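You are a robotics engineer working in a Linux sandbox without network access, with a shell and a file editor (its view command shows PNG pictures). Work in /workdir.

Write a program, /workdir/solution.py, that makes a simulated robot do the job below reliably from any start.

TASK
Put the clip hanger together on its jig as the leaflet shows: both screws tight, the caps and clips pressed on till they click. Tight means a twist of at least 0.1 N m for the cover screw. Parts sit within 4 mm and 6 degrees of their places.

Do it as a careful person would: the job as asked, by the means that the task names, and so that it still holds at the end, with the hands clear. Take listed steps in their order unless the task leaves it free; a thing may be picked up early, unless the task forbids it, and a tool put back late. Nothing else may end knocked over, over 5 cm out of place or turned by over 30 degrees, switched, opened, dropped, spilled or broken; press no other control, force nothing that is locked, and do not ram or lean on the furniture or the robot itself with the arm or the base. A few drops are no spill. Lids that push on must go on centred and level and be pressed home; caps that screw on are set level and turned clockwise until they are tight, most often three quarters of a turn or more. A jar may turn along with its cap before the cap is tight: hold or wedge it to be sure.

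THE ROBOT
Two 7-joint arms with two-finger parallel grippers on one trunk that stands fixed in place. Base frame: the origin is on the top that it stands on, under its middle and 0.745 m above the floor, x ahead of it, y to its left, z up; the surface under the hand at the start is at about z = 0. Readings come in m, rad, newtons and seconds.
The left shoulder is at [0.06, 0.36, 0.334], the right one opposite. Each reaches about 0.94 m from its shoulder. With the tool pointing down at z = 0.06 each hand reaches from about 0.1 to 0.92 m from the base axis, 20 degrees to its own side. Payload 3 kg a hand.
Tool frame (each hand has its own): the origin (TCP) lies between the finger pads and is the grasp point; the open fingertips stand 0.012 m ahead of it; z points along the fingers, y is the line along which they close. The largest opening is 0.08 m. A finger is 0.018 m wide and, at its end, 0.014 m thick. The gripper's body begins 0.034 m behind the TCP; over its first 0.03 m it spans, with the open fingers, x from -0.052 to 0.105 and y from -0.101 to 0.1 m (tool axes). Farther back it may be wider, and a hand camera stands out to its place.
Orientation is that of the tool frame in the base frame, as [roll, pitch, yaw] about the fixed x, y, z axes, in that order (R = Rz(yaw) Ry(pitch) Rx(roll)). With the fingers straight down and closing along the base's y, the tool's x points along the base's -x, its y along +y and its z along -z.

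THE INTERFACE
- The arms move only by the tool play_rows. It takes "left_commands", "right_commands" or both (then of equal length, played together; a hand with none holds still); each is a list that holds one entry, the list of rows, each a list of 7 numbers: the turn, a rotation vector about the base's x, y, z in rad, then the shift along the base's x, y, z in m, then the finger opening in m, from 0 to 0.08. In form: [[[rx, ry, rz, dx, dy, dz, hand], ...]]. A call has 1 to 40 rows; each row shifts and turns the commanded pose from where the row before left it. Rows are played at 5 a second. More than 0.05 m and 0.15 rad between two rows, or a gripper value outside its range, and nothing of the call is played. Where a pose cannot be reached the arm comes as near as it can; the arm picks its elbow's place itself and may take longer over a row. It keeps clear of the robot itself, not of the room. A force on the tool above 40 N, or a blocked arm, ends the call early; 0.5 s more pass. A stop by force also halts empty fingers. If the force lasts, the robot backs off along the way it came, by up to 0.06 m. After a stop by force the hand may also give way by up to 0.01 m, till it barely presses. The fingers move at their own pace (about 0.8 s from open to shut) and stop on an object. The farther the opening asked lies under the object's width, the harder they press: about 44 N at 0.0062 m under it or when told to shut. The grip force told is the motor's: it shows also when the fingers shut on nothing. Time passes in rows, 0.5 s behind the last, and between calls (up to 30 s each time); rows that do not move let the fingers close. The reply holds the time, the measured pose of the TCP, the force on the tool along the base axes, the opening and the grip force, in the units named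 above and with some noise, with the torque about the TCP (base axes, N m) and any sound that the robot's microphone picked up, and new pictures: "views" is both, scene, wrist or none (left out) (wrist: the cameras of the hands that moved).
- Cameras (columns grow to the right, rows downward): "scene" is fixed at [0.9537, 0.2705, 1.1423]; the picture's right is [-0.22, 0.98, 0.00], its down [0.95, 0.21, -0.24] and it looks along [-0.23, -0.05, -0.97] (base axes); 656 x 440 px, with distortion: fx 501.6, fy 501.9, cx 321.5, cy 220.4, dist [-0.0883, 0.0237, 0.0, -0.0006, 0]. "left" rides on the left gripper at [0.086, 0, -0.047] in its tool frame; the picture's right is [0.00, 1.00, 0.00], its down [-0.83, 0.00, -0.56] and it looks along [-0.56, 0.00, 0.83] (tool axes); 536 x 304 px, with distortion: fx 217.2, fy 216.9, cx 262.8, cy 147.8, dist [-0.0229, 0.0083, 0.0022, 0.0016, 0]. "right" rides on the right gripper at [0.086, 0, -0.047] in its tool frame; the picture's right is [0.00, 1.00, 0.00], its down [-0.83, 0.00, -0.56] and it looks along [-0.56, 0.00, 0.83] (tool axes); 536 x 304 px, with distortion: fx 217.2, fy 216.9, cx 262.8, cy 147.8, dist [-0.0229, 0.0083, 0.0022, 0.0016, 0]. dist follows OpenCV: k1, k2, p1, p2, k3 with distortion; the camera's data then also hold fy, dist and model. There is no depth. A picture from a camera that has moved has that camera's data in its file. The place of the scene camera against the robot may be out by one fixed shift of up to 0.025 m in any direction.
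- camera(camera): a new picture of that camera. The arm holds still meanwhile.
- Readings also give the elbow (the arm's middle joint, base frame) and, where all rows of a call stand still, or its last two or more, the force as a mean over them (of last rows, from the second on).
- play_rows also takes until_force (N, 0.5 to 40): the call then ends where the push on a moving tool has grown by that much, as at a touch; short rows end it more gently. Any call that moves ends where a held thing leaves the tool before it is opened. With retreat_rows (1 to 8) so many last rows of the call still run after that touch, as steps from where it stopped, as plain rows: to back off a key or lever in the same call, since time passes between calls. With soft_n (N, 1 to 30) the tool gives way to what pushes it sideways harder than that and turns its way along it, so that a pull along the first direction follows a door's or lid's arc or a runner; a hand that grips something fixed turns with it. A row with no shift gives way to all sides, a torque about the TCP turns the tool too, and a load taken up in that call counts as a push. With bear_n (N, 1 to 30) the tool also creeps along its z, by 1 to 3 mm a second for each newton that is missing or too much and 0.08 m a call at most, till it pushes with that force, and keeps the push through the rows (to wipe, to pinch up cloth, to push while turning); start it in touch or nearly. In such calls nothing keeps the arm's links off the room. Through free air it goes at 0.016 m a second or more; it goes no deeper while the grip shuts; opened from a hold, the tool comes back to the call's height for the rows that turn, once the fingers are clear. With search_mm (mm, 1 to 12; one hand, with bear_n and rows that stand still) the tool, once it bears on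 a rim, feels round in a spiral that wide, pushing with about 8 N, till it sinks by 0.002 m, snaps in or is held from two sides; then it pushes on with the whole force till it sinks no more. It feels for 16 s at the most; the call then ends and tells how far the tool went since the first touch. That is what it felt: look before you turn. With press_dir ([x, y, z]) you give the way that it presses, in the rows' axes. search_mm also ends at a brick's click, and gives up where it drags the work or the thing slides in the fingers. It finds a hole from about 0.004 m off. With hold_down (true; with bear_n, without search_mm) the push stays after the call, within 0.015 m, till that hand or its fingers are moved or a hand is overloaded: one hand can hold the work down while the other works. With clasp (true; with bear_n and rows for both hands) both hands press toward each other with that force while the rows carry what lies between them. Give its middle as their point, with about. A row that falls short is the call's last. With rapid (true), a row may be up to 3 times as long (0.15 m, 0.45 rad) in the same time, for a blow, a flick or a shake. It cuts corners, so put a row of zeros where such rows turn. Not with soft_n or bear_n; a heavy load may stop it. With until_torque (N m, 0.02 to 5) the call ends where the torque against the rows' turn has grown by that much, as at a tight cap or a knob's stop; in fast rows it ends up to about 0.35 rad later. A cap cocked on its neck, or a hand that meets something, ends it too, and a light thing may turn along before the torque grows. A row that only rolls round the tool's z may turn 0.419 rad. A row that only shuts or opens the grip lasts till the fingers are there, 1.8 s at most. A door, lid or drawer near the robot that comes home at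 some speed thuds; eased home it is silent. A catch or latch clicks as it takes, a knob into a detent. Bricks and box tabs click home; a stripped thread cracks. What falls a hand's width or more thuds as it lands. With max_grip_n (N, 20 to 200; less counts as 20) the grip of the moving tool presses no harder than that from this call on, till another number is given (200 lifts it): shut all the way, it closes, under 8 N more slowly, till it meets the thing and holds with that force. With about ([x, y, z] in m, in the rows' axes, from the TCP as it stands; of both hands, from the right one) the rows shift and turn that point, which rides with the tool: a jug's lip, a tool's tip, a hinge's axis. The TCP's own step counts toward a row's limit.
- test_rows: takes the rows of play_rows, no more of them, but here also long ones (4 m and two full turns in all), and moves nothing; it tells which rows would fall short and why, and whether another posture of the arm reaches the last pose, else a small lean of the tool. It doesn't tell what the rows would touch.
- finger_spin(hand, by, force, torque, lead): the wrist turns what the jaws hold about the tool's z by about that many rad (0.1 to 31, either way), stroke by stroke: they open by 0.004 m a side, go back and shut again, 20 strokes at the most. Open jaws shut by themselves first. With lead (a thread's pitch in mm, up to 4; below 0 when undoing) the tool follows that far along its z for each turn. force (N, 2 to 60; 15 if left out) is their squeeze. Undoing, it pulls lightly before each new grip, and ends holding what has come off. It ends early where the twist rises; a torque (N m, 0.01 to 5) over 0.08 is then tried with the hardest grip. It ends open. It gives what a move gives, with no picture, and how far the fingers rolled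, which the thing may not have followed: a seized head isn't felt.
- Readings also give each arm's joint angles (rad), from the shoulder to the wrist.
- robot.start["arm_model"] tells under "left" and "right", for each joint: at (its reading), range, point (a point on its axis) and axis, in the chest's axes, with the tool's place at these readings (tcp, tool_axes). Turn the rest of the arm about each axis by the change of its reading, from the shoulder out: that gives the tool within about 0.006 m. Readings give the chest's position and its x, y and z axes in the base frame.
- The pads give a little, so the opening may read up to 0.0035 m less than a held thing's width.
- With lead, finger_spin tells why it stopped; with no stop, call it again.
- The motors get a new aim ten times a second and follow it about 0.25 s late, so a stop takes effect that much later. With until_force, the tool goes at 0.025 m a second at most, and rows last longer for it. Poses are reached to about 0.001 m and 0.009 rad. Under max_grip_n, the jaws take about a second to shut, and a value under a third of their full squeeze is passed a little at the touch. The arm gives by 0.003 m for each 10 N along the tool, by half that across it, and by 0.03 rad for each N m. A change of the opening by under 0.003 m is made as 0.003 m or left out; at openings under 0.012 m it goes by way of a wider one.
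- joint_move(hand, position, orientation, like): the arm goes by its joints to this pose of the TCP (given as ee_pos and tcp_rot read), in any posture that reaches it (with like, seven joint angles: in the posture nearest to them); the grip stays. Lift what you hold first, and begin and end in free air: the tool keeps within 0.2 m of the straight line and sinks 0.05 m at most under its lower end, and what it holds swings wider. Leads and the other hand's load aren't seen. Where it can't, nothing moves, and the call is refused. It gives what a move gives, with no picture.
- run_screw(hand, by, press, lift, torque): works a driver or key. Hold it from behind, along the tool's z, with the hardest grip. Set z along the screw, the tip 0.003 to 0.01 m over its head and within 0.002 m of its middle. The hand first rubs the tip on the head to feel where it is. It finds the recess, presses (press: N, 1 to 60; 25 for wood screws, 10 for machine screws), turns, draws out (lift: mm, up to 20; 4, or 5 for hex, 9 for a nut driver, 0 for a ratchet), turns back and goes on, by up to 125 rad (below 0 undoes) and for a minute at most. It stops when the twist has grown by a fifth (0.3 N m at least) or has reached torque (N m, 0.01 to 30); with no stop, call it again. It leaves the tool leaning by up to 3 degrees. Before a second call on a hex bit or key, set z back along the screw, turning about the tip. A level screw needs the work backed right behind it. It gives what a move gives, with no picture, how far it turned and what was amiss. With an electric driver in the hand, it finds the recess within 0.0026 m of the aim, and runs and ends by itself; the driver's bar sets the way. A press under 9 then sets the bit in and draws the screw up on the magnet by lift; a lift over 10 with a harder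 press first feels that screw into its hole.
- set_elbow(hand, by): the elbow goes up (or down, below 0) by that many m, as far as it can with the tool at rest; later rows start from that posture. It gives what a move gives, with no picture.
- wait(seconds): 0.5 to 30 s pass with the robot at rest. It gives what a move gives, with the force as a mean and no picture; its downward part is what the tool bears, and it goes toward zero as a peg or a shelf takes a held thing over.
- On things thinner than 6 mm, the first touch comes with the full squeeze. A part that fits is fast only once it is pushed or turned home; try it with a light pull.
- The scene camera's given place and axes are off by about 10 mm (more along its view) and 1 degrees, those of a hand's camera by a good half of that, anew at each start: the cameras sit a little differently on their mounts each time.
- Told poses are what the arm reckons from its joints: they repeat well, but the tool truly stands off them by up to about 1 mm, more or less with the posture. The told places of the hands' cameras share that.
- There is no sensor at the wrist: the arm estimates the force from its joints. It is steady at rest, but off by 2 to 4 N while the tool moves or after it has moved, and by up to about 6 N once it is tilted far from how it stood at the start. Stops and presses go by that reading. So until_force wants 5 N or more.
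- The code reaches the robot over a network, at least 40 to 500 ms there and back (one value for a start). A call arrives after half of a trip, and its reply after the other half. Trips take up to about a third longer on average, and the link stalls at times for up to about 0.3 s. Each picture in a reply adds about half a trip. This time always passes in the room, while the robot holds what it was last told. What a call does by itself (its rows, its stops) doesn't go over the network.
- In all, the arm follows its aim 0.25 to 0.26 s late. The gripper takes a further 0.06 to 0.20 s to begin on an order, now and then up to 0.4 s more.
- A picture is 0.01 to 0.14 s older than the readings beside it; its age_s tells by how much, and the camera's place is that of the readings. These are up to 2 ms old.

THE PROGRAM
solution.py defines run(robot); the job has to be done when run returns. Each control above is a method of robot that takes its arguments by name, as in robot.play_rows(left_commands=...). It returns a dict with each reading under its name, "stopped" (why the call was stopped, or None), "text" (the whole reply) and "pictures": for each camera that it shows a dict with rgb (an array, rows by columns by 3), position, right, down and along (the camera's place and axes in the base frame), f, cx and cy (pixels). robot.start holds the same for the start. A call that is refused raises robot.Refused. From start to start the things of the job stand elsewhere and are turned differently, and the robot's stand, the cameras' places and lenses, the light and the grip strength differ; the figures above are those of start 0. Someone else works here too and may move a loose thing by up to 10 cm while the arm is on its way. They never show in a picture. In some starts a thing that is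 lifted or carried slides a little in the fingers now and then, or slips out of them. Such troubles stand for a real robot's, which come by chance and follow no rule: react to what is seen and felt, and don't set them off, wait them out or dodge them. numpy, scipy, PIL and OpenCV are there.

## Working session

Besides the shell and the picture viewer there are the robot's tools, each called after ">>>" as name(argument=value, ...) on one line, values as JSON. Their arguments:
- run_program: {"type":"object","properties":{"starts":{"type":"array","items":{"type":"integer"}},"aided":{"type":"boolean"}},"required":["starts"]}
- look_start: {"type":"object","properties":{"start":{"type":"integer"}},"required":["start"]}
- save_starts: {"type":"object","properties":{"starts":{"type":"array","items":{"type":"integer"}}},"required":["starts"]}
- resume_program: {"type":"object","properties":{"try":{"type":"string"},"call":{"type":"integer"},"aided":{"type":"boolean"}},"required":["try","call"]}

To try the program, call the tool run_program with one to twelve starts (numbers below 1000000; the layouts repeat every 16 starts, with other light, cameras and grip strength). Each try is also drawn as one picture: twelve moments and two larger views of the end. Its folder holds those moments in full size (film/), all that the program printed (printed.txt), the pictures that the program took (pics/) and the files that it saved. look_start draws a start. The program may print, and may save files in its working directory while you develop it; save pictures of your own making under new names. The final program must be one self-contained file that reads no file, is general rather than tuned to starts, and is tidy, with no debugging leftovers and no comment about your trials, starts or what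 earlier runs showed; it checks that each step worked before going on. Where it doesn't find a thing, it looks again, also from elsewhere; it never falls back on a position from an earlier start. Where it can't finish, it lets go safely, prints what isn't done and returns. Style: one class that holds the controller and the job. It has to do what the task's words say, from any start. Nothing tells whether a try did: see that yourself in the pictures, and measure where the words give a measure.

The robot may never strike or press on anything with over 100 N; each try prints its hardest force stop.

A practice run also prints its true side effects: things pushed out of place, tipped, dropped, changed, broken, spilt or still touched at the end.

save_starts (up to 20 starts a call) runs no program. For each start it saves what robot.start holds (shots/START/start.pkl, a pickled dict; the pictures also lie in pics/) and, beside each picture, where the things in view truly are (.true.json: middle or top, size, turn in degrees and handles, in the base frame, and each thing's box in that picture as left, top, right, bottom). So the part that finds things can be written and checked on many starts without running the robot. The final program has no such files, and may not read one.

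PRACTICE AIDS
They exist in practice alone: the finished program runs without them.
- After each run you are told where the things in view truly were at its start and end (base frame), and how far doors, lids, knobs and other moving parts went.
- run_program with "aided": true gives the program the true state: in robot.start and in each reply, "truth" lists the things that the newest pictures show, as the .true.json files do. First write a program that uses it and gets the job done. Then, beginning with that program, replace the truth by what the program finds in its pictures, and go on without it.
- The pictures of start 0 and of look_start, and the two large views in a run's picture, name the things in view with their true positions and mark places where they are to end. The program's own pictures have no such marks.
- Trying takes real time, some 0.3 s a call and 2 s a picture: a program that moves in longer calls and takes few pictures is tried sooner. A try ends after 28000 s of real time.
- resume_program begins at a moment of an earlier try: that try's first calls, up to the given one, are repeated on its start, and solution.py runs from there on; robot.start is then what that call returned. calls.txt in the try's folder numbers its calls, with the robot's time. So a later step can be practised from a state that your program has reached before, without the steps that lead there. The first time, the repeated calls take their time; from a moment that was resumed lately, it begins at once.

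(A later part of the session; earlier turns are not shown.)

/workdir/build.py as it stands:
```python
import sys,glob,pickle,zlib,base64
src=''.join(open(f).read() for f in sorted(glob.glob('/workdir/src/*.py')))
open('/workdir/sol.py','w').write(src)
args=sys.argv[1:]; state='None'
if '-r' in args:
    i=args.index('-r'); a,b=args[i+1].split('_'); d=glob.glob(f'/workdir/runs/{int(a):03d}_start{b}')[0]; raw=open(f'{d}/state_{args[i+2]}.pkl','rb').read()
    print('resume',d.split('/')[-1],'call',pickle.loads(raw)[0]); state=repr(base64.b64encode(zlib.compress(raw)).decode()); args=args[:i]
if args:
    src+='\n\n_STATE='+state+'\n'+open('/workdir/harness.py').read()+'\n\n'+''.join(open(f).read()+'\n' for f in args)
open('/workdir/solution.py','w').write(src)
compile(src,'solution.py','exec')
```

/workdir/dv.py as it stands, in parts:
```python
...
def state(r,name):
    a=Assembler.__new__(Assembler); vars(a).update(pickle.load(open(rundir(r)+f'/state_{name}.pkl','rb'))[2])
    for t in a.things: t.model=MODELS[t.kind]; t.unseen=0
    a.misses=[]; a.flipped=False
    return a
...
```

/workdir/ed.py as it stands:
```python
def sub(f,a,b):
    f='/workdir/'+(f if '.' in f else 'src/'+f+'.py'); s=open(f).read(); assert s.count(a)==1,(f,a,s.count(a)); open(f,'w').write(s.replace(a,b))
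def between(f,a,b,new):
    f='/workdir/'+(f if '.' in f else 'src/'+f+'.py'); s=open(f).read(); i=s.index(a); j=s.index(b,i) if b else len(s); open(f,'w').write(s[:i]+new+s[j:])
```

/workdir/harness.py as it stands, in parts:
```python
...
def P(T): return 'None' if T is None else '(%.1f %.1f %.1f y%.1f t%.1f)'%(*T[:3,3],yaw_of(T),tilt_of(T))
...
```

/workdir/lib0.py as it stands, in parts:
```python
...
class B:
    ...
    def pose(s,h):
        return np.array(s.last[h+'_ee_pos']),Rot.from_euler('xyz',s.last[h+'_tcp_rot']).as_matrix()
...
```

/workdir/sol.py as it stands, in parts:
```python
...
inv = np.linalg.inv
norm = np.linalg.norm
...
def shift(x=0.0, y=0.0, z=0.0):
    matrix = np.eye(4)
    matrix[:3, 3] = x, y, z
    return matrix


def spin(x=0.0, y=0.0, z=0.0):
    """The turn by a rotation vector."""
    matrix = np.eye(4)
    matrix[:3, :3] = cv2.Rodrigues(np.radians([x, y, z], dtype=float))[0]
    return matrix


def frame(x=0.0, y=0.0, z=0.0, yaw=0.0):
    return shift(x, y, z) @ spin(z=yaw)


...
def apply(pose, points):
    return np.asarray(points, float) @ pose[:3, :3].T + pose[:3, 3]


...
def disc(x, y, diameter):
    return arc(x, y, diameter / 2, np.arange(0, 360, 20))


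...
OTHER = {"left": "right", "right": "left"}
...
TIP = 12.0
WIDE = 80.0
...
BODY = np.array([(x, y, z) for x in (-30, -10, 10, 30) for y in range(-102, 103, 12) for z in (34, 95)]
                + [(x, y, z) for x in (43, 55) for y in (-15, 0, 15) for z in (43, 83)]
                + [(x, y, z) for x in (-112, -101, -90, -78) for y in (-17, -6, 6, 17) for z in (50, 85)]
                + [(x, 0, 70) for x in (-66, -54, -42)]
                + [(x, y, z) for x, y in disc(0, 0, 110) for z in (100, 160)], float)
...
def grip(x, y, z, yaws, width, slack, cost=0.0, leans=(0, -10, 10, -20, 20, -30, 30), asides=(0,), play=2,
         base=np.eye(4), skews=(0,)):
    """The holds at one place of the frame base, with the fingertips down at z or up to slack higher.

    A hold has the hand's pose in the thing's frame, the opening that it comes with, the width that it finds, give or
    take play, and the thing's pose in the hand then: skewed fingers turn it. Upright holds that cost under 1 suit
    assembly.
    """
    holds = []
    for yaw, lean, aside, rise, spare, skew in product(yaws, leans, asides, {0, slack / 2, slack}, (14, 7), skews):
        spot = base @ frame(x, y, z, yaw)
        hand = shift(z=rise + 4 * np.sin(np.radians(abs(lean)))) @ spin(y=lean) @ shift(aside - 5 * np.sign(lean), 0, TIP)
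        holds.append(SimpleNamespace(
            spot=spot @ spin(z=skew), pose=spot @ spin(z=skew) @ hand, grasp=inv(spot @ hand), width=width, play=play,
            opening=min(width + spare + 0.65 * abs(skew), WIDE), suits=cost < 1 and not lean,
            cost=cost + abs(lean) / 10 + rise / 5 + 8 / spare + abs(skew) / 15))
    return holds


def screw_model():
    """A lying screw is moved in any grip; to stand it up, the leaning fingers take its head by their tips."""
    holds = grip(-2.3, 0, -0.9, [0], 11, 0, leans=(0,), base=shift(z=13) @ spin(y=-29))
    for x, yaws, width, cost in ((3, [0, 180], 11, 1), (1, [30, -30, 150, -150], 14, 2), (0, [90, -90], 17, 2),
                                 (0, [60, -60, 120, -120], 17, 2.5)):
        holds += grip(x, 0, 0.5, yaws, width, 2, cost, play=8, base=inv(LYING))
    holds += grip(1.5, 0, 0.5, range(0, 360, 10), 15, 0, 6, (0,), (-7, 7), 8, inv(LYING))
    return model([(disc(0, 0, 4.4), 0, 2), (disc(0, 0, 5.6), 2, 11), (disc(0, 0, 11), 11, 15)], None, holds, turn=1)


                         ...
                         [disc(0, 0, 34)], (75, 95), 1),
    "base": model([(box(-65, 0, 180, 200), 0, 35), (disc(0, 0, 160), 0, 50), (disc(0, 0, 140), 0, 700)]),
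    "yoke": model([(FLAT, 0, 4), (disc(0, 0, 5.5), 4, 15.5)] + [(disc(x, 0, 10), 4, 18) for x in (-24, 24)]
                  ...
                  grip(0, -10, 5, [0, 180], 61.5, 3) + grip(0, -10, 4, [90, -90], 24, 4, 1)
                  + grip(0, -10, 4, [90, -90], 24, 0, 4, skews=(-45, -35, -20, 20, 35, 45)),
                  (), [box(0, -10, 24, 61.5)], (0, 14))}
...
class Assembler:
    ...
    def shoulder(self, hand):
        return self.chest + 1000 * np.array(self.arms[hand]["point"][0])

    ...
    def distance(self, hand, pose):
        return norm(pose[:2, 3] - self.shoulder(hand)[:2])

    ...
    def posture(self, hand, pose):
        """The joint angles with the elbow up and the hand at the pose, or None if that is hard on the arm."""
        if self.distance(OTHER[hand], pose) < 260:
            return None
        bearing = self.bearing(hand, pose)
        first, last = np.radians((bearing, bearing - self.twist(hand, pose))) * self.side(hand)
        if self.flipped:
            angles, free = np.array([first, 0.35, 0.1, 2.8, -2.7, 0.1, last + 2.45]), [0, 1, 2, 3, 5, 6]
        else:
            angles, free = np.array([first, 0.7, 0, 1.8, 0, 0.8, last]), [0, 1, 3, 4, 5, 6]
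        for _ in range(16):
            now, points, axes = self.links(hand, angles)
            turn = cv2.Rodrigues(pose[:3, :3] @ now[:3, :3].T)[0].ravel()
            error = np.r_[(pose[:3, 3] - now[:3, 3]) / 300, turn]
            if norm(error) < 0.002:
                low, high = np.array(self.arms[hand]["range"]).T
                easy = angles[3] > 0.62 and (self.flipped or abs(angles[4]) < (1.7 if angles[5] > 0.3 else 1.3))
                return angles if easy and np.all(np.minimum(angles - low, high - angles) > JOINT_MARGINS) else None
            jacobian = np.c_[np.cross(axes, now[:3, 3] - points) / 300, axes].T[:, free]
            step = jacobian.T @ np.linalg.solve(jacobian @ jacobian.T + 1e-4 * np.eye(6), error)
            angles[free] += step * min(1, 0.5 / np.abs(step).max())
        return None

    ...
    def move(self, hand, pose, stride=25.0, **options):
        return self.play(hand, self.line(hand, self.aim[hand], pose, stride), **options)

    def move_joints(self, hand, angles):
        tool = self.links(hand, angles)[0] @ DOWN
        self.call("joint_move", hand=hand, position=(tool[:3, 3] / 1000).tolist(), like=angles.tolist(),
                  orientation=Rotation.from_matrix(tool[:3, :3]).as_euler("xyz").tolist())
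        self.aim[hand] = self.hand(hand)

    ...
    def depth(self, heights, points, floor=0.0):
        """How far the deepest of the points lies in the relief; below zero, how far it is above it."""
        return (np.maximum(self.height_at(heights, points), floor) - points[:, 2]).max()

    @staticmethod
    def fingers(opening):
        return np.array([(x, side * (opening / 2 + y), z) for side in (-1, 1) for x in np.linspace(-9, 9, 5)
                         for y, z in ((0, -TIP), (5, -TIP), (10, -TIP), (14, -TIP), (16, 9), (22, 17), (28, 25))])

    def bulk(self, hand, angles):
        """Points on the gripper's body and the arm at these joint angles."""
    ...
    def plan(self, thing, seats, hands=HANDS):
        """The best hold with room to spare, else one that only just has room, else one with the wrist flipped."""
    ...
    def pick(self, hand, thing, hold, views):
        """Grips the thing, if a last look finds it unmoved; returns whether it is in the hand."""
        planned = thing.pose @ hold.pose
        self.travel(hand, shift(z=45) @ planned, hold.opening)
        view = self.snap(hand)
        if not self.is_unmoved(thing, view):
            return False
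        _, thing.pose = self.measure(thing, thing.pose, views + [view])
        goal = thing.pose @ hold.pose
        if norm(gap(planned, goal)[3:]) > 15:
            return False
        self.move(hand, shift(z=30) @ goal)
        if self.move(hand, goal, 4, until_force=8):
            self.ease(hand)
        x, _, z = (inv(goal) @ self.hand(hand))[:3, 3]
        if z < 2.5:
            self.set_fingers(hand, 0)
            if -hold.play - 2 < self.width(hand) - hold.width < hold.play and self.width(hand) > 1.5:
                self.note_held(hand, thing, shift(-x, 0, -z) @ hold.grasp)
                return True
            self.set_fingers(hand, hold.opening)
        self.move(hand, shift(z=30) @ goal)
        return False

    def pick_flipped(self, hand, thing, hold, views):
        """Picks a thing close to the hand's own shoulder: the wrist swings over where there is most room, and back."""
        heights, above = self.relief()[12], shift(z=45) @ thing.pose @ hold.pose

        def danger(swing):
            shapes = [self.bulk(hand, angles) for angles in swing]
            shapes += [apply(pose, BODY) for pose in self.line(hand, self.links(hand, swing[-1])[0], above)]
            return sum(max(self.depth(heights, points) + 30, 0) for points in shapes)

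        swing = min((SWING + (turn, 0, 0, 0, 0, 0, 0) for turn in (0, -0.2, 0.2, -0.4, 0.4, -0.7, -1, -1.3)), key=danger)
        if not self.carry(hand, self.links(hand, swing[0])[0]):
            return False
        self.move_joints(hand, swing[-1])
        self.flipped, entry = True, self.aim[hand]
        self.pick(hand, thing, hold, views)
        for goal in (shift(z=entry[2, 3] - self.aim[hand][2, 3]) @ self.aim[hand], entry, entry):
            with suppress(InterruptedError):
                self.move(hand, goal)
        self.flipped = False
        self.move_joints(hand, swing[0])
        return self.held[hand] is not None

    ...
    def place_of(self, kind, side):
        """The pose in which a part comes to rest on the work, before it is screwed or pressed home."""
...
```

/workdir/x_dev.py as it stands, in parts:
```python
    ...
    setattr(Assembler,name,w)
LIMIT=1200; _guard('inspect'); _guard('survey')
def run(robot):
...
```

```bash
cd /workdir; cat > e1.py <<'E'
from ed import *
sub('b_models','(disc(0, 0, 160), 0, 50), (disc(0, 0, 140), 0, 700)]),','(disc(0, 0, 204), 0, 700)]),')
sub('b_models','base=np.eye(4), skews=(0,)):','base=np.eye(4), skews=((0, 0),)):')
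between('b_models','    A hold has the hand\'s pose in the thing\'s frame','def screw_model','''    A hold has the hand's pose in the thing's frame, the opening that it comes with, the width that it finds, give or
    take play, and the thing's pose in the hand then. Skews are turns and shifts of the open fingers that the thing
    follows as they close. Upright holds that cost under 1 suit assembly.
    """
    holds = []
    for yaw, lean, aside, rise, spare, (turn, off) in product(yaws, leans, asides, {0, slack / 2, slack}, (14, 7), skews):
        spot = base @ frame(x, y, z, yaw)
        skewed = spot @ spin(z=turn) @ shift(y=off)
        hand = shift(z=rise + 4 * np.sin(np.radians(abs(lean)))) @ spin(y=lean) @ shift(aside - 5 * np.sign(lean), 0, TIP)
        holds.append(SimpleNamespace(
            spot=skewed, pose=skewed @ hand, grasp=inv(spot @ hand), width=width, play=play,
            opening=min(width + spare + 0.65 * abs(turn) + 2 * abs(off), WIDE), suits=cost < 1 and not lean,
            cost=cost + abs(lean) / 10 + rise / 5 + 8 / spare + abs(turn) / 15 + abs(off) / 10))
    return holds


''')
sub('b_models','skews=(-45, -35, -20, 20, 35, 45)),','skews=list(product((-50, -40, -25, 25, 40, 50), (0, -7, 7)))),')
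E
python3 e1.py; python3 build.py; cat > t5.py <<'E'
from dv import *
np.set_printoptions(precision=2,suppress=True,linewidth=200)
a=state('48_249','clip1')
clip=[t for t in a.things if t.kind=='clip' and not t.fitted][0]
place=a.place_of('clip',-1)
for d in [(0,0,0),(3,1,1),(-3,-2,-2),(3,-3,3),(-3,3,-3),(0,-3,0),(-3,-3,3),(2,-5,0)]:
  for flip in (0,1):
    clip.pose=frame(171.6+d[0],202.4+d[1],0,-133.4+d[2])@(frame(0,-20,0,180) if flip else np.eye(4))
    t=time.time(); p=a.plan(clip,[place])
    a.flipped=True
    print(d,'%.1fs'%(time.time()-t),p and (p.flipped,P(clip.pose@p.hold.pose),p.hold.opening,a.posture('left',clip.pose@p.hold.pose))); a.flipped=False
E
python3 t5.py
```

```text
(0, 0, 0) 0.4s (True, '(171.2 206.0 17.4 y-93.4 t10.0)', 80.0, array([-0.19,  0.4 ,  0.63,  2.9 , -2.7 ,  0.16,  1.46]))
(0, 0, 0) 0.4s (True, '(171.2 206.0 17.4 y-93.4 t10.0)', 80.0, array([-0.19,  0.4 ,  0.63,  2.9 , -2.7 ,  0.16,  1.46]))
(3, 1, 1) 0.4s (True, '(174.1 207.0 17.4 y-92.4 t10.0)', 80.0, array([-0.2 ,  0.4 ,  0.63,  2.9 , -2.7 ,  0.16,  1.47]))
(3, 1, 1) 0.3s (True, '(174.1 207.0 17.4 y-92.4 t10.0)', 80.0, array([-0.2 ,  0.4 ,  0.63,  2.9 , -2.7 ,  0.16,  1.47]))
(-3, -2, -2) 0.3s None
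(-3, -2, -2) 0.3s None
(3, -3, 3) 0.3s None
(3, -3, 3) 0.3s None
(-3, 3, -3) 0.3s None
(-3, 3, -3) 0.3s None
(0, -3, 0) 0.3s None
(0, -3, 0) 0.3s None
(-3, -3, 3) 0.3s None
(-3, -3, 3) 0.3s None
(2, -5, 0) 0.3s None
(2, -5, 0) 0.3s None
```

```bash
cd /workdir; ls runs/061_start249/ | head; python3 dv.py 61_249 2 1.5 102* 103*; grep -n '"leaflet' -A12 shots/9/pics/*scene.true.json | head -30
```

```text
calls.txt
film
film.png
log.txt
pics
printed.txt
solution.py
view_102_inspect.pkl
view_103_pick.pkl
view_104_inspect.pkl
```

View /workdir/v/a.png

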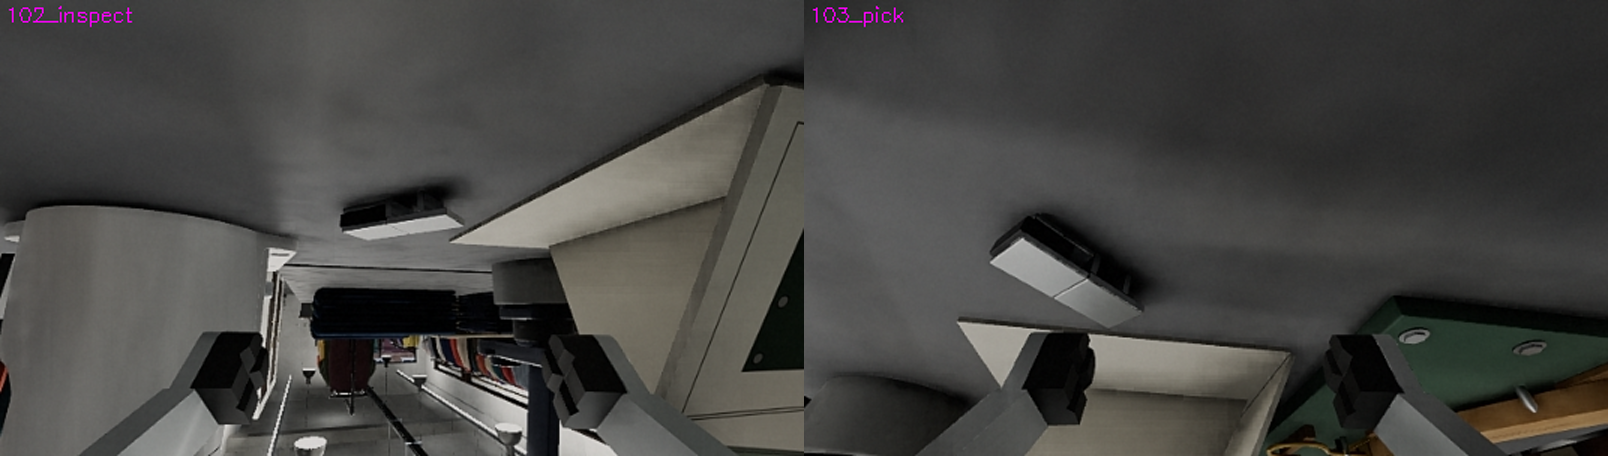

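```bash
cd /workdir; cat > e1.py <<'E'
from ed import *
sub('b_models','(disc(0, 0, 204), 0, 700)]),','(disc(0, 0, 160), 0, 50), (disc(0, 0, 140), 0, 700)]),')
sub('e_robot','''        if self.distance(OTHER[hand], pose) < 260:
            return None
''','''        room = norm(apply(pose, BODY)[:, :2] - self.shoulder(hand)[:2], axis=1).min()
        if room < 97 or self.distance(OTHER[hand], pose) < 260:
            return None
''')
sub('f_plan','''        """How far the deepest of the points lies in the relief; below zero, how far it is above it."""
''','''        """How far the deepest of the points lies in the relief; below zero, how far it is above it.

        A flipped hand comes in low, so it may reach under the side of the leaning leaflet.
        """
        for thing in self.things if self.flipped else ():
            if thing.kind == "leaflet":
                x, y, z = apply(inv(thing.pose), points).T
                points = points[(np.abs(np.abs(x) - 210) > 20) | (y > 170) | (z < 20) | (z > 1.73 * y - 50)]
''')
E
python3 e1.py; python3 build.py; python3 t5.py | awk 'NR%2'
```

```text
(0, 0, 0) 0.3s (True, '(164.2 206.4 17.4 y-93.4 t10.0)', 70.5, array([-0.2 ,  0.4 ,  0.65,  2.91, -2.7 ,  0.18,  1.48]))
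(3, 1, 1) 0.3s (True, '(167.1 207.3 17.4 y-92.4 t10.0)', 70.5, array([-0.21,  0.4 ,  0.65,  2.91, -2.7 ,  0.17,  1.48]))
(-3, -2, -2) 0.3s (True, '(161.3 204.7 17.4 y-95.4 t10.0)', 70.5, array([-0.18,  0.4 ,  0.65,  2.91, -2.7 ,  0.17,  1.46]))
(3, -3, 3) 0.3s (True, '(174.0 203.0 17.4 y-90.4 t10.0)', 80.0, array([-0.17,  0.4 ,  0.63,  2.89, -2.7 ,  0.16,  1.53]))
(-3, 3, -3) 0.4s (True, '(161.7 212.6 16.0 y-96.4 t0.0)', 70.5, array([ 0.73,  0.32,  0.02,  2.84, -2.7 ,  0.02,  1.77]))
(0, -3, 0) 0.3s (True, '(164.2 203.4 17.4 y-93.4 t10.0)', 70.5, array([-0.17,  0.4 ,  0.64,  2.91, -2.7 ,  0.17,  1.5 ]))
(-3, -3, 3) 0.3s (True, '(168.0 203.0 17.4 y-90.4 t10.0)', 80.0, array([-0.17,  0.4 ,  0.64,  2.9 , -2.7 ,  0.17,  1.55]))
(2, -5, 0) 0.3s (True, '(166.2 201.4 17.4 y-93.4 t10.0)', 70.5, array([-0.16,  0.4 ,  0.63,  2.9 , -2.7 ,  0.17,  1.5 ]))
```

```bash
cd /workdir; sed -i 's/^LIMIT=1200/LIMIT=800/' x_dev.py; python3 build.py x_dev.py -r 48_249 clip1; sed -i 's/^LIMIT=800/LIMIT=1200/' x_dev.py
```

```text
resume 048_start249 call 712
```

>>> resume_program(try="048_start249", call=712, aided=true)

```text
start 249: the program ran to its end; ended at 1615 s after 27 calls; force stops 0; side effects: none; picture: runs/063_start249/film.png
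truly, at the start (base frame, m): pinned yoke middle [0.461, -0.384, 0.02], turned 164.0 degrees; brass hook middle [0.294, -0.452, 0.01], turned -35.0 degrees; left hanger arm middle [0.437, -0.232, 0.017], turned 153.0 degrees; right hanger arm middle [0.475, 0.269, 0.017], turned 11.0 degrees; yoke cover middle [0.312, -0.34, 0.021], turned 164.0 degrees; cranked trouser bar middle [0.413, 0.386, 0.008], turned 179.0 degrees; cover screw middle [0.567, -0.337, 0.004], turned -158.0 degrees; domed cap middle [0.54, 0.103, 0.008], turned 58.0 degrees; trouser clip middle [0.47, 0.557, 0.007], turned 165.0 degrees; domed cap middle [0.279, 0.542, 0.008], turned 73.0 degrees; trouser clip middle [0.167, 0.211, 0.007], turned -133.0 degrees; fittings board middle [0.38, -0.401, 0.009], turned 74.0 degrees; leaflet middle [0.194, -0.058, 0.133], turned 90.0 degrees
truly, at the end (base frame, m): pinned yoke middle [0.415, 0.02, 0.024], turned 90.0 degrees; brass hook middle [0.37, 0.02, 0.023], turned 90.0 degrees; left hanger arm middle [0.443, -0.077, 0.033], turned 90.0 degrees; right hanger arm middle [0.443, 0.116, 0.033], turned 90.0 degrees; yoke cover middle [0.415, 0.019, 0.032], turned -90.0 degrees; cranked trouser bar middle [0.486, 0.019, 0.038], turned 90.0 degrees; domed cap middle [0.474, 0.186, 0.05], turned 29.0 degrees; trouser clip middle [0.512, 0.104, 0.039], turned 90.0 degrees; domed cap middle [0.474, -0.147, 0.05], turned -18.0 degrees; trouser clip middle [0.37, 0.148, 0.019], turned 149.0 degrees; stubby screwdriver middle [0.209, 0.469, 0.052], turned -61.0 degrees; screwdriver stand middle [0.208, 0.471, 0.019], turned 123.0 degrees; fittings board middle [0.38, -0.401, 0.009], turned 74.0 degrees; leaflet middle [0.194, -0.058, 0.133],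 turned 90.0 degrees
Stopped: it found no way there; nothing moved. Not done: left clip, checking the caps.
[] 738 calls 46s real
```

```bash
cd /workdir; grep -v "^  fit" runs/063_start249/log.txt | sed -n 12,50p | cut -c1-400
```

```text
measure clip(159.6 216.1 0.0 y45.0 t0.0) (157.7 216.7 0.0 y50.0 t0.0) [v102] -> [1.00 (157.7 216.6 0.0 y46.7 t0.0)] err [-2.  -1.3  0. ] yaw 179.7 tilt 0
measure clip(159.6 216.1 0.0 y45.0 t0.0) (159.6 216.1 0.0 y45.0 t0.0) [v102] -> [1.00 (157.8 216.6 0.0 y46.7 t0.0)] err [-2.  -1.3  0. ] yaw 179.7 tilt 0
inspect left clip(172.3 202.9 0.0 y-133.3 t0.0) -> [v102] 
   #720 1576s raiseelbow l set_elbow by=0.30 (239.6 229.1 74.3 y-165.4 t39.9) w79.9 F [-2.  2.  3.] q0.2/645  
   #721 1578s travel l   (304.0 295.6 98.1 y-123.5 t25.8) w79.9 F [-3.  0.  2.] q0.1/656  
   #722 1580s travel l   (369.1 361.9 118.4 y-82.0 t11.9) w79.9 F [-0.  1.  0.] q0.1/659  
   #723 1583s travel l   (442.1 437.8 138.3 y-34.7 t4.3) w79.9 F [-0.  1.  1.] q0.1/656  
   #724 1587s movejoints l joint_move like=[-0.20 0.27 0.10 2.63 -2.70 -0.22] (329.5 324.4 59.4 y-63.3 t7.6) w79.9 F [1. 0. 1.] [-0.17  0.26  0.02  2.66 -2.55 -0.22  1.32]  
   #725 1589s travel l   (211.0 239.3 61.8 y-85.1 t8.9) w69.8 F [0. 1. 2.] [-0.57  0.18  0.76  2.94 -2.51 -0.05  1.2 ]  {'left hand out of reach, approached as far as the arm can': "row 7 (row 7: the arm would meet the robot's body; short by 0.011 m and 0.035 rad)"}
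   #726 1590s pick l  views=wrist (211.1 239.5 61.9 y-85.1 t8.9) w69.8 F [0. 1. 2.] [-0.57  0.18  0.76  2.94 -2.51 -0.05  1.2 ]  
measure clip(172.3 202.9 0.0 y-133.3 t0.0) (172.3 202.9 0.0 y-133.3 t0.0) [v102 v103] -> [0.83 (173.8 202.1 0.0 y-132.2 t0.0)] err [-0.7 -2.2  0. ] yaw 0.8 tilt 0
   #727 1592s pick l   (195.8 227.5 56.3 y-87.4 t9.2) w69.8 F [2. 2. 4.] [-0.37  0.2   0.76  2.9  -2.79 -0.04  1.65]  {'left hand out of reach, approached as far as the arm can': "row 2 (row 2: the arm would meet the robot's body; short by 0.018 m and 0.035 rad)"}
   #728 1596s pick l  until_f=8 (165.6 206.8 17.2 y-92.6 t9.7) w69.8 F [0. 1. 2.] [-0.26  0.41  0.67  2.92 -2.64  0.19  1.4 ]  
   #729 1597s setfingers l   (165.7 206.9 17.3 y-92.6 t9.7) w23.4 F [0. 0. 2.] [-0.26  0.41  0.67  2.92 -2.64  0.19  1.4 ]  
pick left clip(173.8 202.1 0.0 y-132.2 t0.0) {spot=(0.0 -10.0 4.0 y40.0 t0.0) pose=(2.2 -8.2 17.4 y40.0 t10.0) opening=70.50 cost=8.90} [v102] -> True 
   #730 1598s pickflipped l   (165.4 207.0 31.8 y-92.6 t9.7) w23.4 F [ 0. -1.  1.] [-0.3   0.34  0.73  2.94 -2.63  0.13  1.42]  {'left hand out of reach, approached as far as the arm can': "row 1 (row 1: the arm would meet the robot's body; short by 0.007 m and 0.0 rad)"}
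   #731 1600s pickflipped l   (329.8 323.9 59.9 y-63.1 t8.1) w23.4 F [-2. -1.  1.] [-0.2   0.26  0.04  2.67 -2.5  -0.21  1.25]  
   #732 1601s pickflipped l   (329.6 323.9 60.0 y-63.1 t8.1) w23.4 F [-2. -1.  1.] [-0.2   0.26  0.04  2.67 -2.5  -0.21  1.25]  
   #733 1606s travel l   (363.6 137.9 43.7 y-119.5 t10.2) w23.4 F [-0.  1.  1.] q-0.1/564  
   #734 1609s putdown l  until_f=6 (363.6 138.0 28.9 y-119.5 t10.2) w23.4 F [-0.  0.  1.] q-0.1/556 row 10 (left hand): TOUCH 
   #735 1610s ease l   (363.5 138.0 28.9 y-119.5 t10.2) w23.4 F [-0.  0.  1.] q-0.1/556  
   #736 1611s setfingers l   (363.8 137.9 30.0 y-120.0 t10.2) w31.3 F [-0.  1.  2.] q-0.1/556  
   #737 1612s letgo l   (364.1 138.0 60.0 y-120.0 t10.2) w31.3 F [-1.  0.  1.] q-0.1/574  
put_down left (359.4 131.5 12.0 y150.0 t0.0) -> None 
ferry left [(414.4 20.1 0.0 y90.0 t0.0)] -> None 
   #738 1614s travel l   (376.6 243.1 125.4 y-93.9 t7.8) w31.3 F [-2. -1.  0.] q-0.1/616  {'left hand out of reach, approached as far as the arm can': 'row 7 (row 7: joint 5, 6 at its end (1 is at the shoulder); short by 0.025 m and 0.087 rad)'}
END 
```

```bash
cd /workdir; cat > e1.py <<'E'
from ed import *
sub('h_pick','''        for goal in (shift(z=entry[2, 3] - self.aim[hand][2, 3]) @ self.aim[hand], entry, entry):
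''','''        for goal in (shift(z=15) @ self.aim[hand], entry, shift(z=30) @ entry, shift(z=60) @ entry):
''')
sub('h_pick','''        self.move(hand, shift(z=30) @ goal)
        if self.move(hand, goal, 4, until_force=8):''','''        self.move(hand, shift(z=15 if self.flipped else 30) @ goal)
        if self.move(hand, goal, 4, until_force=8):''')
E
python3 e1.py; sed -i 's/^LIMIT=1200/LIMIT=800/' x_dev.py; python3 build.py x_dev.py -r 48_249 clip1; sed -i 's/^LIMIT=800/LIMIT=1200/' x_dev.py
```

```text
resume 048_start249 call 712
```

>>> resume_program(try="048_start249", call=712, aided=true)

```text
start 249: the program ran to its end; ended at 1619 s after 31 calls; force stops 0; side effects: none; picture: runs/064_start249/film.png
truly, at the start (base frame, m): pinned yoke middle [0.461, -0.384, 0.02], turned 164.0 degrees; brass hook middle [0.294, -0.452, 0.01], turned -35.0 degrees; left hanger arm middle [0.437, -0.232, 0.017], turned 153.0 degrees; right hanger arm middle [0.475, 0.269, 0.017], turned 11.0 degrees; yoke cover middle [0.312, -0.34, 0.021], turned 164.0 degrees; cranked trouser bar middle [0.413, 0.386, 0.008], turned 179.0 degrees; cover screw middle [0.567, -0.337, 0.004], turned -158.0 degrees; domed cap middle [0.54, 0.103, 0.008], turned 58.0 degrees; trouser clip middle [0.47, 0.557, 0.007], turned 165.0 degrees; domed cap middle [0.279, 0.542, 0.008], turned 73.0 degrees; trouser clip middle [0.167, 0.211, 0.007], turned -133.0 degrees; fittings board middle [0.38, -0.401, 0.009], turned 74.0 degrees; leaflet middle [0.194, -0.058, 0.133], turned 90.0 degrees
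truly, at the end (base frame, m): pinned yoke middle [0.415, 0.02, 0.024], turned 90.0 degrees; brass hook middle [0.37, 0.02, 0.023], turned 90.0 degrees; left hanger arm middle [0.443, -0.077, 0.033], turned 90.0 degrees; right hanger arm middle [0.443, 0.116, 0.033], turned 90.0 degrees; yoke cover middle [0.415, 0.019, 0.032], turned -90.0 degrees; cranked trouser bar middle [0.486, 0.019, 0.038], turned 90.0 degrees; domed cap middle [0.474, 0.186, 0.05], turned 29.0 degrees; trouser clip middle [0.512, 0.104, 0.039], turned 90.0 degrees; domed cap middle [0.474, -0.147, 0.05], turned -18.0 degrees; trouser clip middle [0.367, 0.144, 0.019], turned 150.0 degrees; stubby screwdriver middle [0.209, 0.469, 0.052], turned -61.0 degrees; screwdriver stand middle [0.208, 0.471, 0.019], turned 123.0 degrees; fittings board middle [0.38, -0.401, 0.009], turned 74.0 degrees; leaflet middle [0.194, -0.058, 0.133], turned 90.0 degrees
Stopped: it found no way there; nothing moved. Not done: left clip, checking the caps.
[] 742 calls 58s real
```

```bash
cd /workdir; grep -v "^  fit" runs/064_start249/log.txt | sed -n 19,50p | cut -c1-360
```

```text
   #724 1588s movejoints l joint_move like=[-0.20 0.27 0.10 2.63 -2.70 -0.22] (329.6 324.5 59.8 y-63.4 t7.5) w79.9 F [ 1. -1.  1.] [-0.14  0.26  0.    2.66 -2.55 -0.22  1.31]  
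   #725 1590s travel l   (212.2 240.3 61.4 y-84.8 t8.8) w69.8 F [0. 0. 2.] [-0.56  0.18  0.73  2.94 -2.48 -0.05  1.17]  {'left hand out of reach, approached as far as the arm can': "row 7 (row 7: the arm would meet the robot's body; short by 0.014 m and 0.035 rad)"}
   #726 1592s pick l  views=wrist (212.4 240.4 61.3 y-84.8 t8.8) w69.8 F [0. 0. 2.] [-0.56  0.18  0.73  2.94 -2.48 -0.06  1.17]  
measure clip(171.5 202.4 0.0 y-133.4 t0.0) (171.5 202.4 0.0 y-133.4 t0.0) [v102 v103] -> [0.93 (174.8 203.5 0.7 y-132.2 t1.1)] err [ 0.3 -0.9  0.7] yaw 0.8 tilt 0
   #727 1594s pick l   (166.9 207.8 33.6 y-92.1 t9.4) w69.8 F [-0.  1.  1.] [-0.25  0.31  0.72  2.94 -2.66  0.13  1.5 ]  
   #728 1595s pick l  until_f=8 (166.7 207.0 17.6 y-92.1 t9.4) w69.8 F [0. 0. 2.] [-0.22  0.39  0.66  2.92 -2.66  0.19  1.46]  
   #729 1596s setfingers l   (166.7 207.0 17.5 y-92.1 t9.4) w23.8 F [0. 0. 2.] [-0.22  0.39  0.66  2.92 -2.66  0.19  1.46]  
pick left clip(174.8 203.5 0.7 y-132.2 t1.1) {spot=(0.0 -10.0 4.0 y40.0 t0.0) pose=(2.2 -8.2 17.4 y40.0 t10.0) opening=70.50 cost=8.90} [v102] -> True 
   #730 1597s pickflipped l   (166.9 207.6 32.9 y-92.0 t9.4) w23.8 F [-1. -1.  1.] [-0.26  0.31  0.73  2.94 -2.66  0.13  1.48]  
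   #731 1600s pickflipped l   (330.1 324.5 60.0 y-63.4 t7.7) w23.8 F [-1.  0. -0.] [-0.17  0.26  0.02  2.66 -2.54 -0.22  1.29]  
   #732 1601s pickflipped l   (330.4 324.4 89.9 y-63.5 t7.7) w23.8 F [-1.  1. -1.] [ 0.02  0.17 -0.13  2.66 -2.64 -0.31  1.44]  
   #733 1602s pickflipped l   (330.4 324.5 120.4 y-63.3 t7.5) w23.8 F [-1.  2. -2.] [ 0.13  0.08 -0.2   2.64 -2.78 -0.4   1.64]  
   #734 1604s raiseelbow l set_elbow by=0.30 (330.5 324.4 120.0 y-63.4 t7.4) w23.8 F [-1.  2. -2.] q-0.2/642  
   #735 1607s travel l   (478.6 263.6 96.6 y-81.6 t7.5) w23.8 F [-1.  1.  0.] q-0.1/574  {'left hand out of reach, approached as far as the arm can': 'row 9 (row 9: joint 5, 6 at its end (1 is at the shoulder); short by 0.025 m and 0.052 rad)'}
   #736 1610s travel l   (364.2 137.4 43.6 y-120.0 t10.3) w23.8 F [-2. -0.  2.] q-0.1/564  
   #737 1613s putdown l  until_f=6 (363.6 137.2 29.7 y-120.0 t10.3) w23.8 F [-2.  0.  3.] q-0.1/557 row 10 (left hand): TOUCH 
   #738 1614s ease l   (363.8 137.3 31.1 y-120.0 t10.3) w23.8 F [-2.  0.  2.] q-0.1/556  
   #739 1615s setfingers l   (363.8 137.3 31.1 y-120.0 t10.3) w31.7 F [-2.  0.  2.] q-0.1/556  
   #740 1616s letgo l   (363.7 137.4 61.1 y-120.0 t10.3) w31.7 F [-2.  1. -0.] q-0.2/575  
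put_down left (359.4 131.5 12.0 y150.0 t0.0) -> None 
ferry left [(414.4 20.1 0.0 y90.0 t0.0)] -> None 
   #741 1617s raiseelbow l set_elbow by=0.30 (363.8 137.5 60.8 y-120.0 t10.3) w31.7 F [-2.  1. -0.] q-0.2/573  
   #742 1619s travel l   (376.4 233.3 122.5 y-96.0 t8.2) w31.7 F [-3.  0.  1.] q-0.1/614  {'left hand out of reach, approached as far as the arm can': 'row 6 (row 6: joint 5, 6 at its end (1 is at the shoulder); short by 0.011 m and 0.035 rad)'}
END 
```

```bash
cd /workdir; cat > e1.py <<'E'
from ed import *
sub('h_pick','''        for goal in (shift(z=15) @ self.aim[hand], entry, shift(z=30) @ entry, shift(z=60) @ entry):
''','''        for goal in (shift(z=15) @ self.aim[hand], entry, entry):
''')
sub('h_pick','''        self.move_joints(hand, swing[0])
''','''        for angles in swing[-2::-1]:
            self.move_joints(hand, angles)
''')
E
python3 e1.py; sed -i 's/^LIMIT=1200/LIMIT=800/' x_dev.py; python3 build.py x_dev.py -r 48_249 clip1; sed -i 's/^LIMIT=800/LIMIT=1200/' x_dev.py
```

```text
resume 048_start249 call 712
```

>>> resume_program(try="048_start249", call=712, aided=true)

```text
start 249: the program ran to its end; ended at 1764 s after 125 calls; force stops 1, the hardest at 41 N; side effects: none; picture: runs/065_start249/film.png
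truly, at the start (base frame, m): pinned yoke middle [0.461, -0.384, 0.02], turned 164.0 degrees; brass hook middle [0.294, -0.452, 0.01], turned -35.0 degrees; left hanger arm middle [0.437, -0.232, 0.017], turned 153.0 degrees; right hanger arm middle [0.475, 0.269, 0.017], turned 11.0 degrees; yoke cover middle [0.312, -0.34, 0.021], turned 164.0 degrees; cranked trouser bar middle [0.413, 0.386, 0.008], turned 179.0 degrees; cover screw middle [0.567, -0.337, 0.004], turned -158.0 degrees; domed cap middle [0.54, 0.103, 0.008], turned 58.0 degrees; trouser clip middle [0.47, 0.557, 0.007], turned 165.0 degrees; domed cap middle [0.279, 0.542, 0.008], turned 73.0 degrees; trouser clip middle [0.167, 0.211, 0.007], turned -133.0 degrees; fittings board middle [0.38, -0.401, 0.009], turned 74.0 degrees; leaflet middle [0.194, -0.058, 0.133], turned 90.0 degrees
truly, at the end (base frame, m): pinned yoke middle [0.415, 0.02, 0.024], turned 90.0 degrees; brass hook middle [0.37, 0.02, 0.023], turned 91.0 degrees; left hanger arm middle [0.444, -0.076, 0.033], turned 90.0 degrees; right hanger arm middle [0.443, 0.117, 0.033], turned 90.0 degrees; yoke cover middle [0.415, 0.02, 0.032], turned -90.0 degrees; cranked trouser bar middle [0.487, 0.02, 0.038], turned 90.0 degrees; cover screw middle [0.415, -0.004, 0.031], turned -148.0 degrees; cover screw middle [0.415, 0.044, 0.031], turned -148.0 degrees; domed cap middle [0.475, 0.186, 0.05], turned 29.0 degrees; trouser clip middle [0.512, 0.105, 0.039], turned 90.0 degrees; domed cap middle [0.475, -0.146, 0.05], turned -18.0 degrees; trouser clip middle [0.512, -0.065, 0.039], turned 90.0 degrees; fittings board middle [0.38, -0.401, 0.009], turned 74.0 degrees; stubby screwdriver middle [0.209, 0.469, 0.052], turned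 -61.0 degrees; screwdriver stand middle [0.208, 0.471, 0.019], turned 123.0 degrees
The clip hanger is put together.
['secure2 834/1757'] 837 calls 252s real
```

```bash
cd /workdir; cp -r src keep/src_065; grep -v "^  fit\|^  spot\|^measure\|^seek" runs/065_start249/log.txt | sed -n 16,75p | cut -c1-200
```

```text
   #726 1590s pick l  views=wrist (217.0 245.0 62.4 y-84.2 t9.0) w69.8 F [1. 2. 0.] [-0.65  0.18  0.77  2.95 -2.44 -0.05  1.09]  
   #727 1592s pick l   (166.1 205.6 32.1 y-92.1 t9.8) w69.8 F [1. 3. 3.] [-0.27  0.33  0.72  2.93 -2.64  0.13  1.45]  
   #728 1594s pick l  until_f=8 (166.0 205.8 16.6 y-92.1 t9.9) w69.8 F [-0.  2.  3.] [-0.25  0.42  0.66  2.92 -2.65  0.19  1.42]  
   #729 1595s setfingers l   (166.1 205.8 16.7 y-92.1 t9.9) w23.4 F [-1.  2.  3.] [-0.25  0.42  0.66  2.92 -2.65  0.19  1.42]  
pick left clip(173.7 202.3 0.0 y-132.2 t0.0) {spot=(0.0 -10.0 4.0 y40.0 t0.0) pose=(2.2 -8.2 17.4 y40.0 t10.0) opening=70.50 cost=8.90} [v102] -> True 
   #730 1596s pickflipped l   (166.7 205.7 32.0 y-92.1 t9.9) w23.4 F [-1.  3.  1.] [-0.29  0.34  0.73  2.93 -2.64  0.13  1.44]  
   #731 1598s pickflipped l   (330.3 324.0 59.1 y-63.2 t7.3) w23.4 F [-2. -0.  0.] [-0.11  0.26 -0.04  2.66 -2.51 -0.22  1.27]  
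   #732 1599s pickflipped l   (330.2 323.8 59.1 y-63.2 t7.3) w23.4 F [-2. -0.  0.] [-0.11  0.26 -0.04  2.66 -2.51 -0.22  1.27]  
   #733 1600s movejoints l joint_move like=[-0.20 0.23 0.09 2.65 -2.36 -0.15] (368.8 307.0 69.5 y-60.1 t11.4) w23.4 F [-2. -1.  0.] [-0.17  0.23  0.06  2.64 -2.38 -0.16  1.24]  
   #734 1602s movejoints l joint_move like=[-0.20 0.18 0.08 2.67 -2.03 -0.08] (408.7 307.0 82.5 y-56.5 t15.0) w23.4 F [-1.  1. -1.] [-0.21  0.18  0.07  2.68 -1.98 -0.08  0.87]  
   #735 1603s movejoints l joint_move like=[-0.20 0.14 0.06 2.69 -1.69 -0.01] (443.1 321.1 96.0 y-52.3 t17.5) w23.4 F [-0. -1.  1.] [-0.13  0.14 -0.    2.7  -1.66 -0.01  0.61]  
   #736 1604s movejoints l joint_move like=[-0.20 0.10 0.05 2.71 -1.35 0.07] (466.2 346.6 109.7 y-48.2 t18.6) w23.4 F [ 1. -1. -2.] [-0.14  0.09 -0.01  2.72 -1.35  0.06  0.35]  
   #737 1606s movejoints l joint_move like=[-0.20 0.05 0.04 2.74 -1.01 0.14] (476.3 376.9 121.7 y-43.9 t17.3) w23.4 F [ 2. -2.  0.] [-0.18  0.05  0.02  2.74 -1.    0.14  0.05]  
   #738 1607s movejoints l joint_move like=[-0.20 0.01 0.03 2.76 -0.68 0.21] (473.9 405.4 130.0 y-40.2 t14.4) w23.4 F [-0. -1.  0.] [-0.21  0.01  0.03  2.76 -0.69  0.21 -0.21]  
   #739 1608s movejoints l joint_move like=[-0.20 -0.04 0.01 2.78 -0.34 0.28] (462.0 426.8 135.8 y-36.9 t9.4) w23.4 F [ 0. -1.  0.] [-0.2  -0.04  0.02  2.78 -0.34  0.28 -0.51]  
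   #740 1610s movejoints l joint_move like=[-0.20 -0.08 0.00 2.80 0.00 0.35] (443.8 437.9 139.2 y-34.5 t4.1) w23.4 F [-1. -0.  2.] [-0.16 -0.08 -0.04  2.8  -0.    0.35 -0.8 ]  
   #741 1612s travel l   (403.6 287.1 97.1 y-77.1 t4.0) w23.4 F [-1.  1.  0.] q0.1/651  
   #742 1615s travel l   (363.3 136.2 42.3 y-119.9 t9.9) w23.4 F [-1.  0.  1.] q0.4/618  
   #743 1616s raiseelbow l set_elbow by=0.30 (362.7 136.6 42.1 y-119.8 t9.9) w23.4 F [-1.  0.  1.] q0.4/618  
   #744 1618s putdown l  until_f=6 (363.0 136.4 28.5 y-119.8 t9.9) w23.4 F [-2. -0.  2.] q0.4/607 row 10 (left hand): TOUCH 
   #745 1619s ease l   (363.0 136.3 29.1 y-119.8 t9.9) w23.4 F [-2. -0.  2.] q0.4/609  
   #746 1620s setfingers l   (363.0 136.3 29.1 y-119.8 t9.9) w31.3 F [-2. -0.  2.] q0.4/609  
   #747 1622s letgo l   (362.9 136.6 59.0 y-119.8 t9.8) w31.3 F [-3.  2.  1.] q0.4/628  
put_down left (359.4 131.5 12.0 y150.0 t0.0) -> None 
ferry left [(499.8 -65.6 32.0 y90.0 t0.0)] -> None 
   #748 1623s raiseelbow l set_elbow by=0.30 (362.9 136.6 59.0 y-119.8 t9.9) w31.3 F [-2.  2.  1.] q0.4/628  
   #749 1625s travel l   (371.5 133.2 68.5 y-78.0 t5.6) w79.6 F [-1. -1.  0.] q0.2/632  
   #750 1626s raiseelbow l set_elbow by=0.30 (371.5 133.2 68.5 y-78.2 t5.5) w79.6 F [-1. -1.  0.] q0.2/632  
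   #751 1628s travel l   (381.3 130.5 71.4 y-29.7 t0.3) w79.6 F [ 0. -1.  1.] q-0.1/630  
   #752 1629s inspect l  views=wrist (381.3 130.5 71.4 y-29.8 t0.3) w79.6 F [ 0. -1.  1.] q-0.1/630  
inspect left clip(364.4 138.6 12.0 y150.7 t0.0) -> [v104] 
   #753 1631s travel l   (369.8 147.2 73.7 y-29.4 t0.3) w75.6 F [0. 1. 0.] q-0.1/637  
   #754 1632s pick l  views=wrist (369.9 147.0 73.7 y-29.4 t0.3) w75.6 F [-0.  1.  0.] q-0.1/637  
   #755 1633s pick l   (370.0 147.1 58.9 y-29.4 t0.3) w75.6 F [-1. -0.  1.] q-0.1/629  
   #756 1635s pick l  until_f=8 (369.4 147.9 28.4 y-29.4 t0.3) w75.6 F [-2. -0.  1.] q-0.0/611  
   #757 1637s setfingers l   (369.4 148.0 28.4 y-29.3 t0.3) w63.4 F [-2. -0.  2.] q-0.0/611  
pick left clip(364.2 138.7 12.0 y150.7 t0.0) {spot=(0.0 -10.0 5.0 y180.0 t0.0) pose=(0.0 -10.0 17.0 y180.0 t0.0) opening=75.50 cost=0.57} [v104] -> True 
take clip [(499.8 -65.6 32.0 y90.0 t0.0)] -> [left (499.8 -65.6 32.0 y90.0 t0.0)] 
   #758 1640s travel l   (510.4 -65.6 82.7 y-90.1 t0.1) w63.4 F [-1. -0.  1.] q0.1/554  
   #759 1641s aimat l  views=wrist (510.3 -65.4 83.2 y-90.1 t0.2) w63.4 F [-0. -0.  0.] q0.1/554  
aim_at left (499.8 -65.6 32.0 y90.0 t0.0) -> (509.6 -66.2 48.4 y-90.4 t0.0) 
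   #760 1642s insert l   (510.0 -66.8 64.7 y-90.6 t0.1) w63.4 F [ 0. -0. -1.] q0.1/544  
   #761 1643s aimat l  views=wrist (509.8 -66.6 64.6 y-90.6 t0.2) w63.4 F [-0. -1. -1.] q0.1/544  
aim_at left (499.8 -65.6 32.0 y90.0 t0.0) -> (509.6 -66.0 48.4 y-90.3 t0.0) 
   #762 1645s settle l   (510.6 -66.1 61.3 y-90.6 t0.4) w63.4 F [-1.  1. -1.] q0.1/541  
   #763 1647s settle l   (509.4 -66.2 61.0 y-90.0 t0.1) w63.4 F [-2.  1.  0.] q0.1/543  
   #764 1649s lower l  until_f=7.00 (509.7 -66.2 57.9 y-90.0 t0.1) w63.4 F [-1.  1.  1.] q0.1/541 row 7 (left hand): TOUCH 
   #765 1650s ease l   (509.7 -66.2 57.9 y-90.0 t0.1) w63.4 F [-1.  0.  1.] q0.1/540  
lower left (509.6 -66.0 48.4 y-90.3 t0.0) 4 -> 9.50 
   #766 1653s feel l  bear_n=10.00 search_=3.00 press_d=[0 0 -1] (511.2 -66.2 49.5 y-90.3 t0.4) w63.4 F [0. 1. 1.] q0.1/534 row 2 (left hand): SANK {'the left tool went since the first touch': [0.0014
feel left (509.6 -66.0 48.4 y-90.3 t0.0) -> 1.10 
insert left (499.8 -65.6 32.0 y90.0 t0.0) 10 -> True 
   #767 1654s press l   (511.3 -66.2 49.4 y-90.2 t0.4) w63.4 F [0. 0. 2.] q0.1/534  
   #768 1655s press l   (511.5 -66.3 49.3 y-90.2 t0.4) w63.4 F [-0.  1.  4.] q0.1/535  
   #769 1656s press l   (511.9 -66.3 49.2 y-90.2 t0.5) w63.4 F [-1.  2.  7.] q0.1/535  
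   #770 1657s press l   (511.8 -66.3 49.2 y-90.2 t0.4) w63.4 F [ 0.  2. 10.] q0.1/535  
   #771 1658s press l   (511.8 -66.4 49.1 y-90.2 t0.4) w63.4 F [-0.  4. 12.] q0.1/535  
   #772 1659s press l   (511.7 -66.4 49.0 y-90.2 t0.4) w63.4 F [ 1.  2. 14.] q0.1/535  
   #773 1660s press l   (511.8 -66.4 48.9 y-90.2 t0.4) w63.4 F [ 0.  3. 16.] q0.1/535  
   #774 1662s press l   (511.6 -66.4 48.9 y-90.2 t0.4) w63.4 F [ 1.  2. 17.] q0.1/535  
```

```bash
cd /workdir; cat > e1.py <<'E'
from ed import *
sub('h_pick','''        for angles in swing[-2::-1]:
            self.move_joints(hand, angles)
''','''        for angles in swing[-2:0:-1]:
            with suppress(self.robot.Refused):
                self.move_joints(hand, angles)
        self.move_joints(hand, swing[0])
''')
E
python3 e1.py; python3 build.py; ls -d runs/055*/state_yoke.pkl runs/048*/state_yoke.pkl; time python3 sim.py 2>&1 | cut -c1-330
```

```text
runs/055_start253/state_yoke.pkl
runs/055_start254/state_yoke.pkl
runs/055_start255/state_yoke.pkl
runs/055_start256/state_yoke.pkl
runs/055_start257/state_yoke.pkl
runs/055_start258/state_yoke.pkl
runs/055_start259/state_yoke.pkl
runs/055_start260/state_yoke.pkl
runs/055_start261/state_yoke.pkl
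runs/055_start263/state_yoke.pkl
runs/055_start264/state_yoke.pkl
runs/055_start278/state_yoke.pkl
Still running in the background as job /tmp/bash_jobs.1000/a673ac25ddbd (pid 15106).ls: cannot access 'runs/048*/state_yoke.pkl': No such file or directory
```

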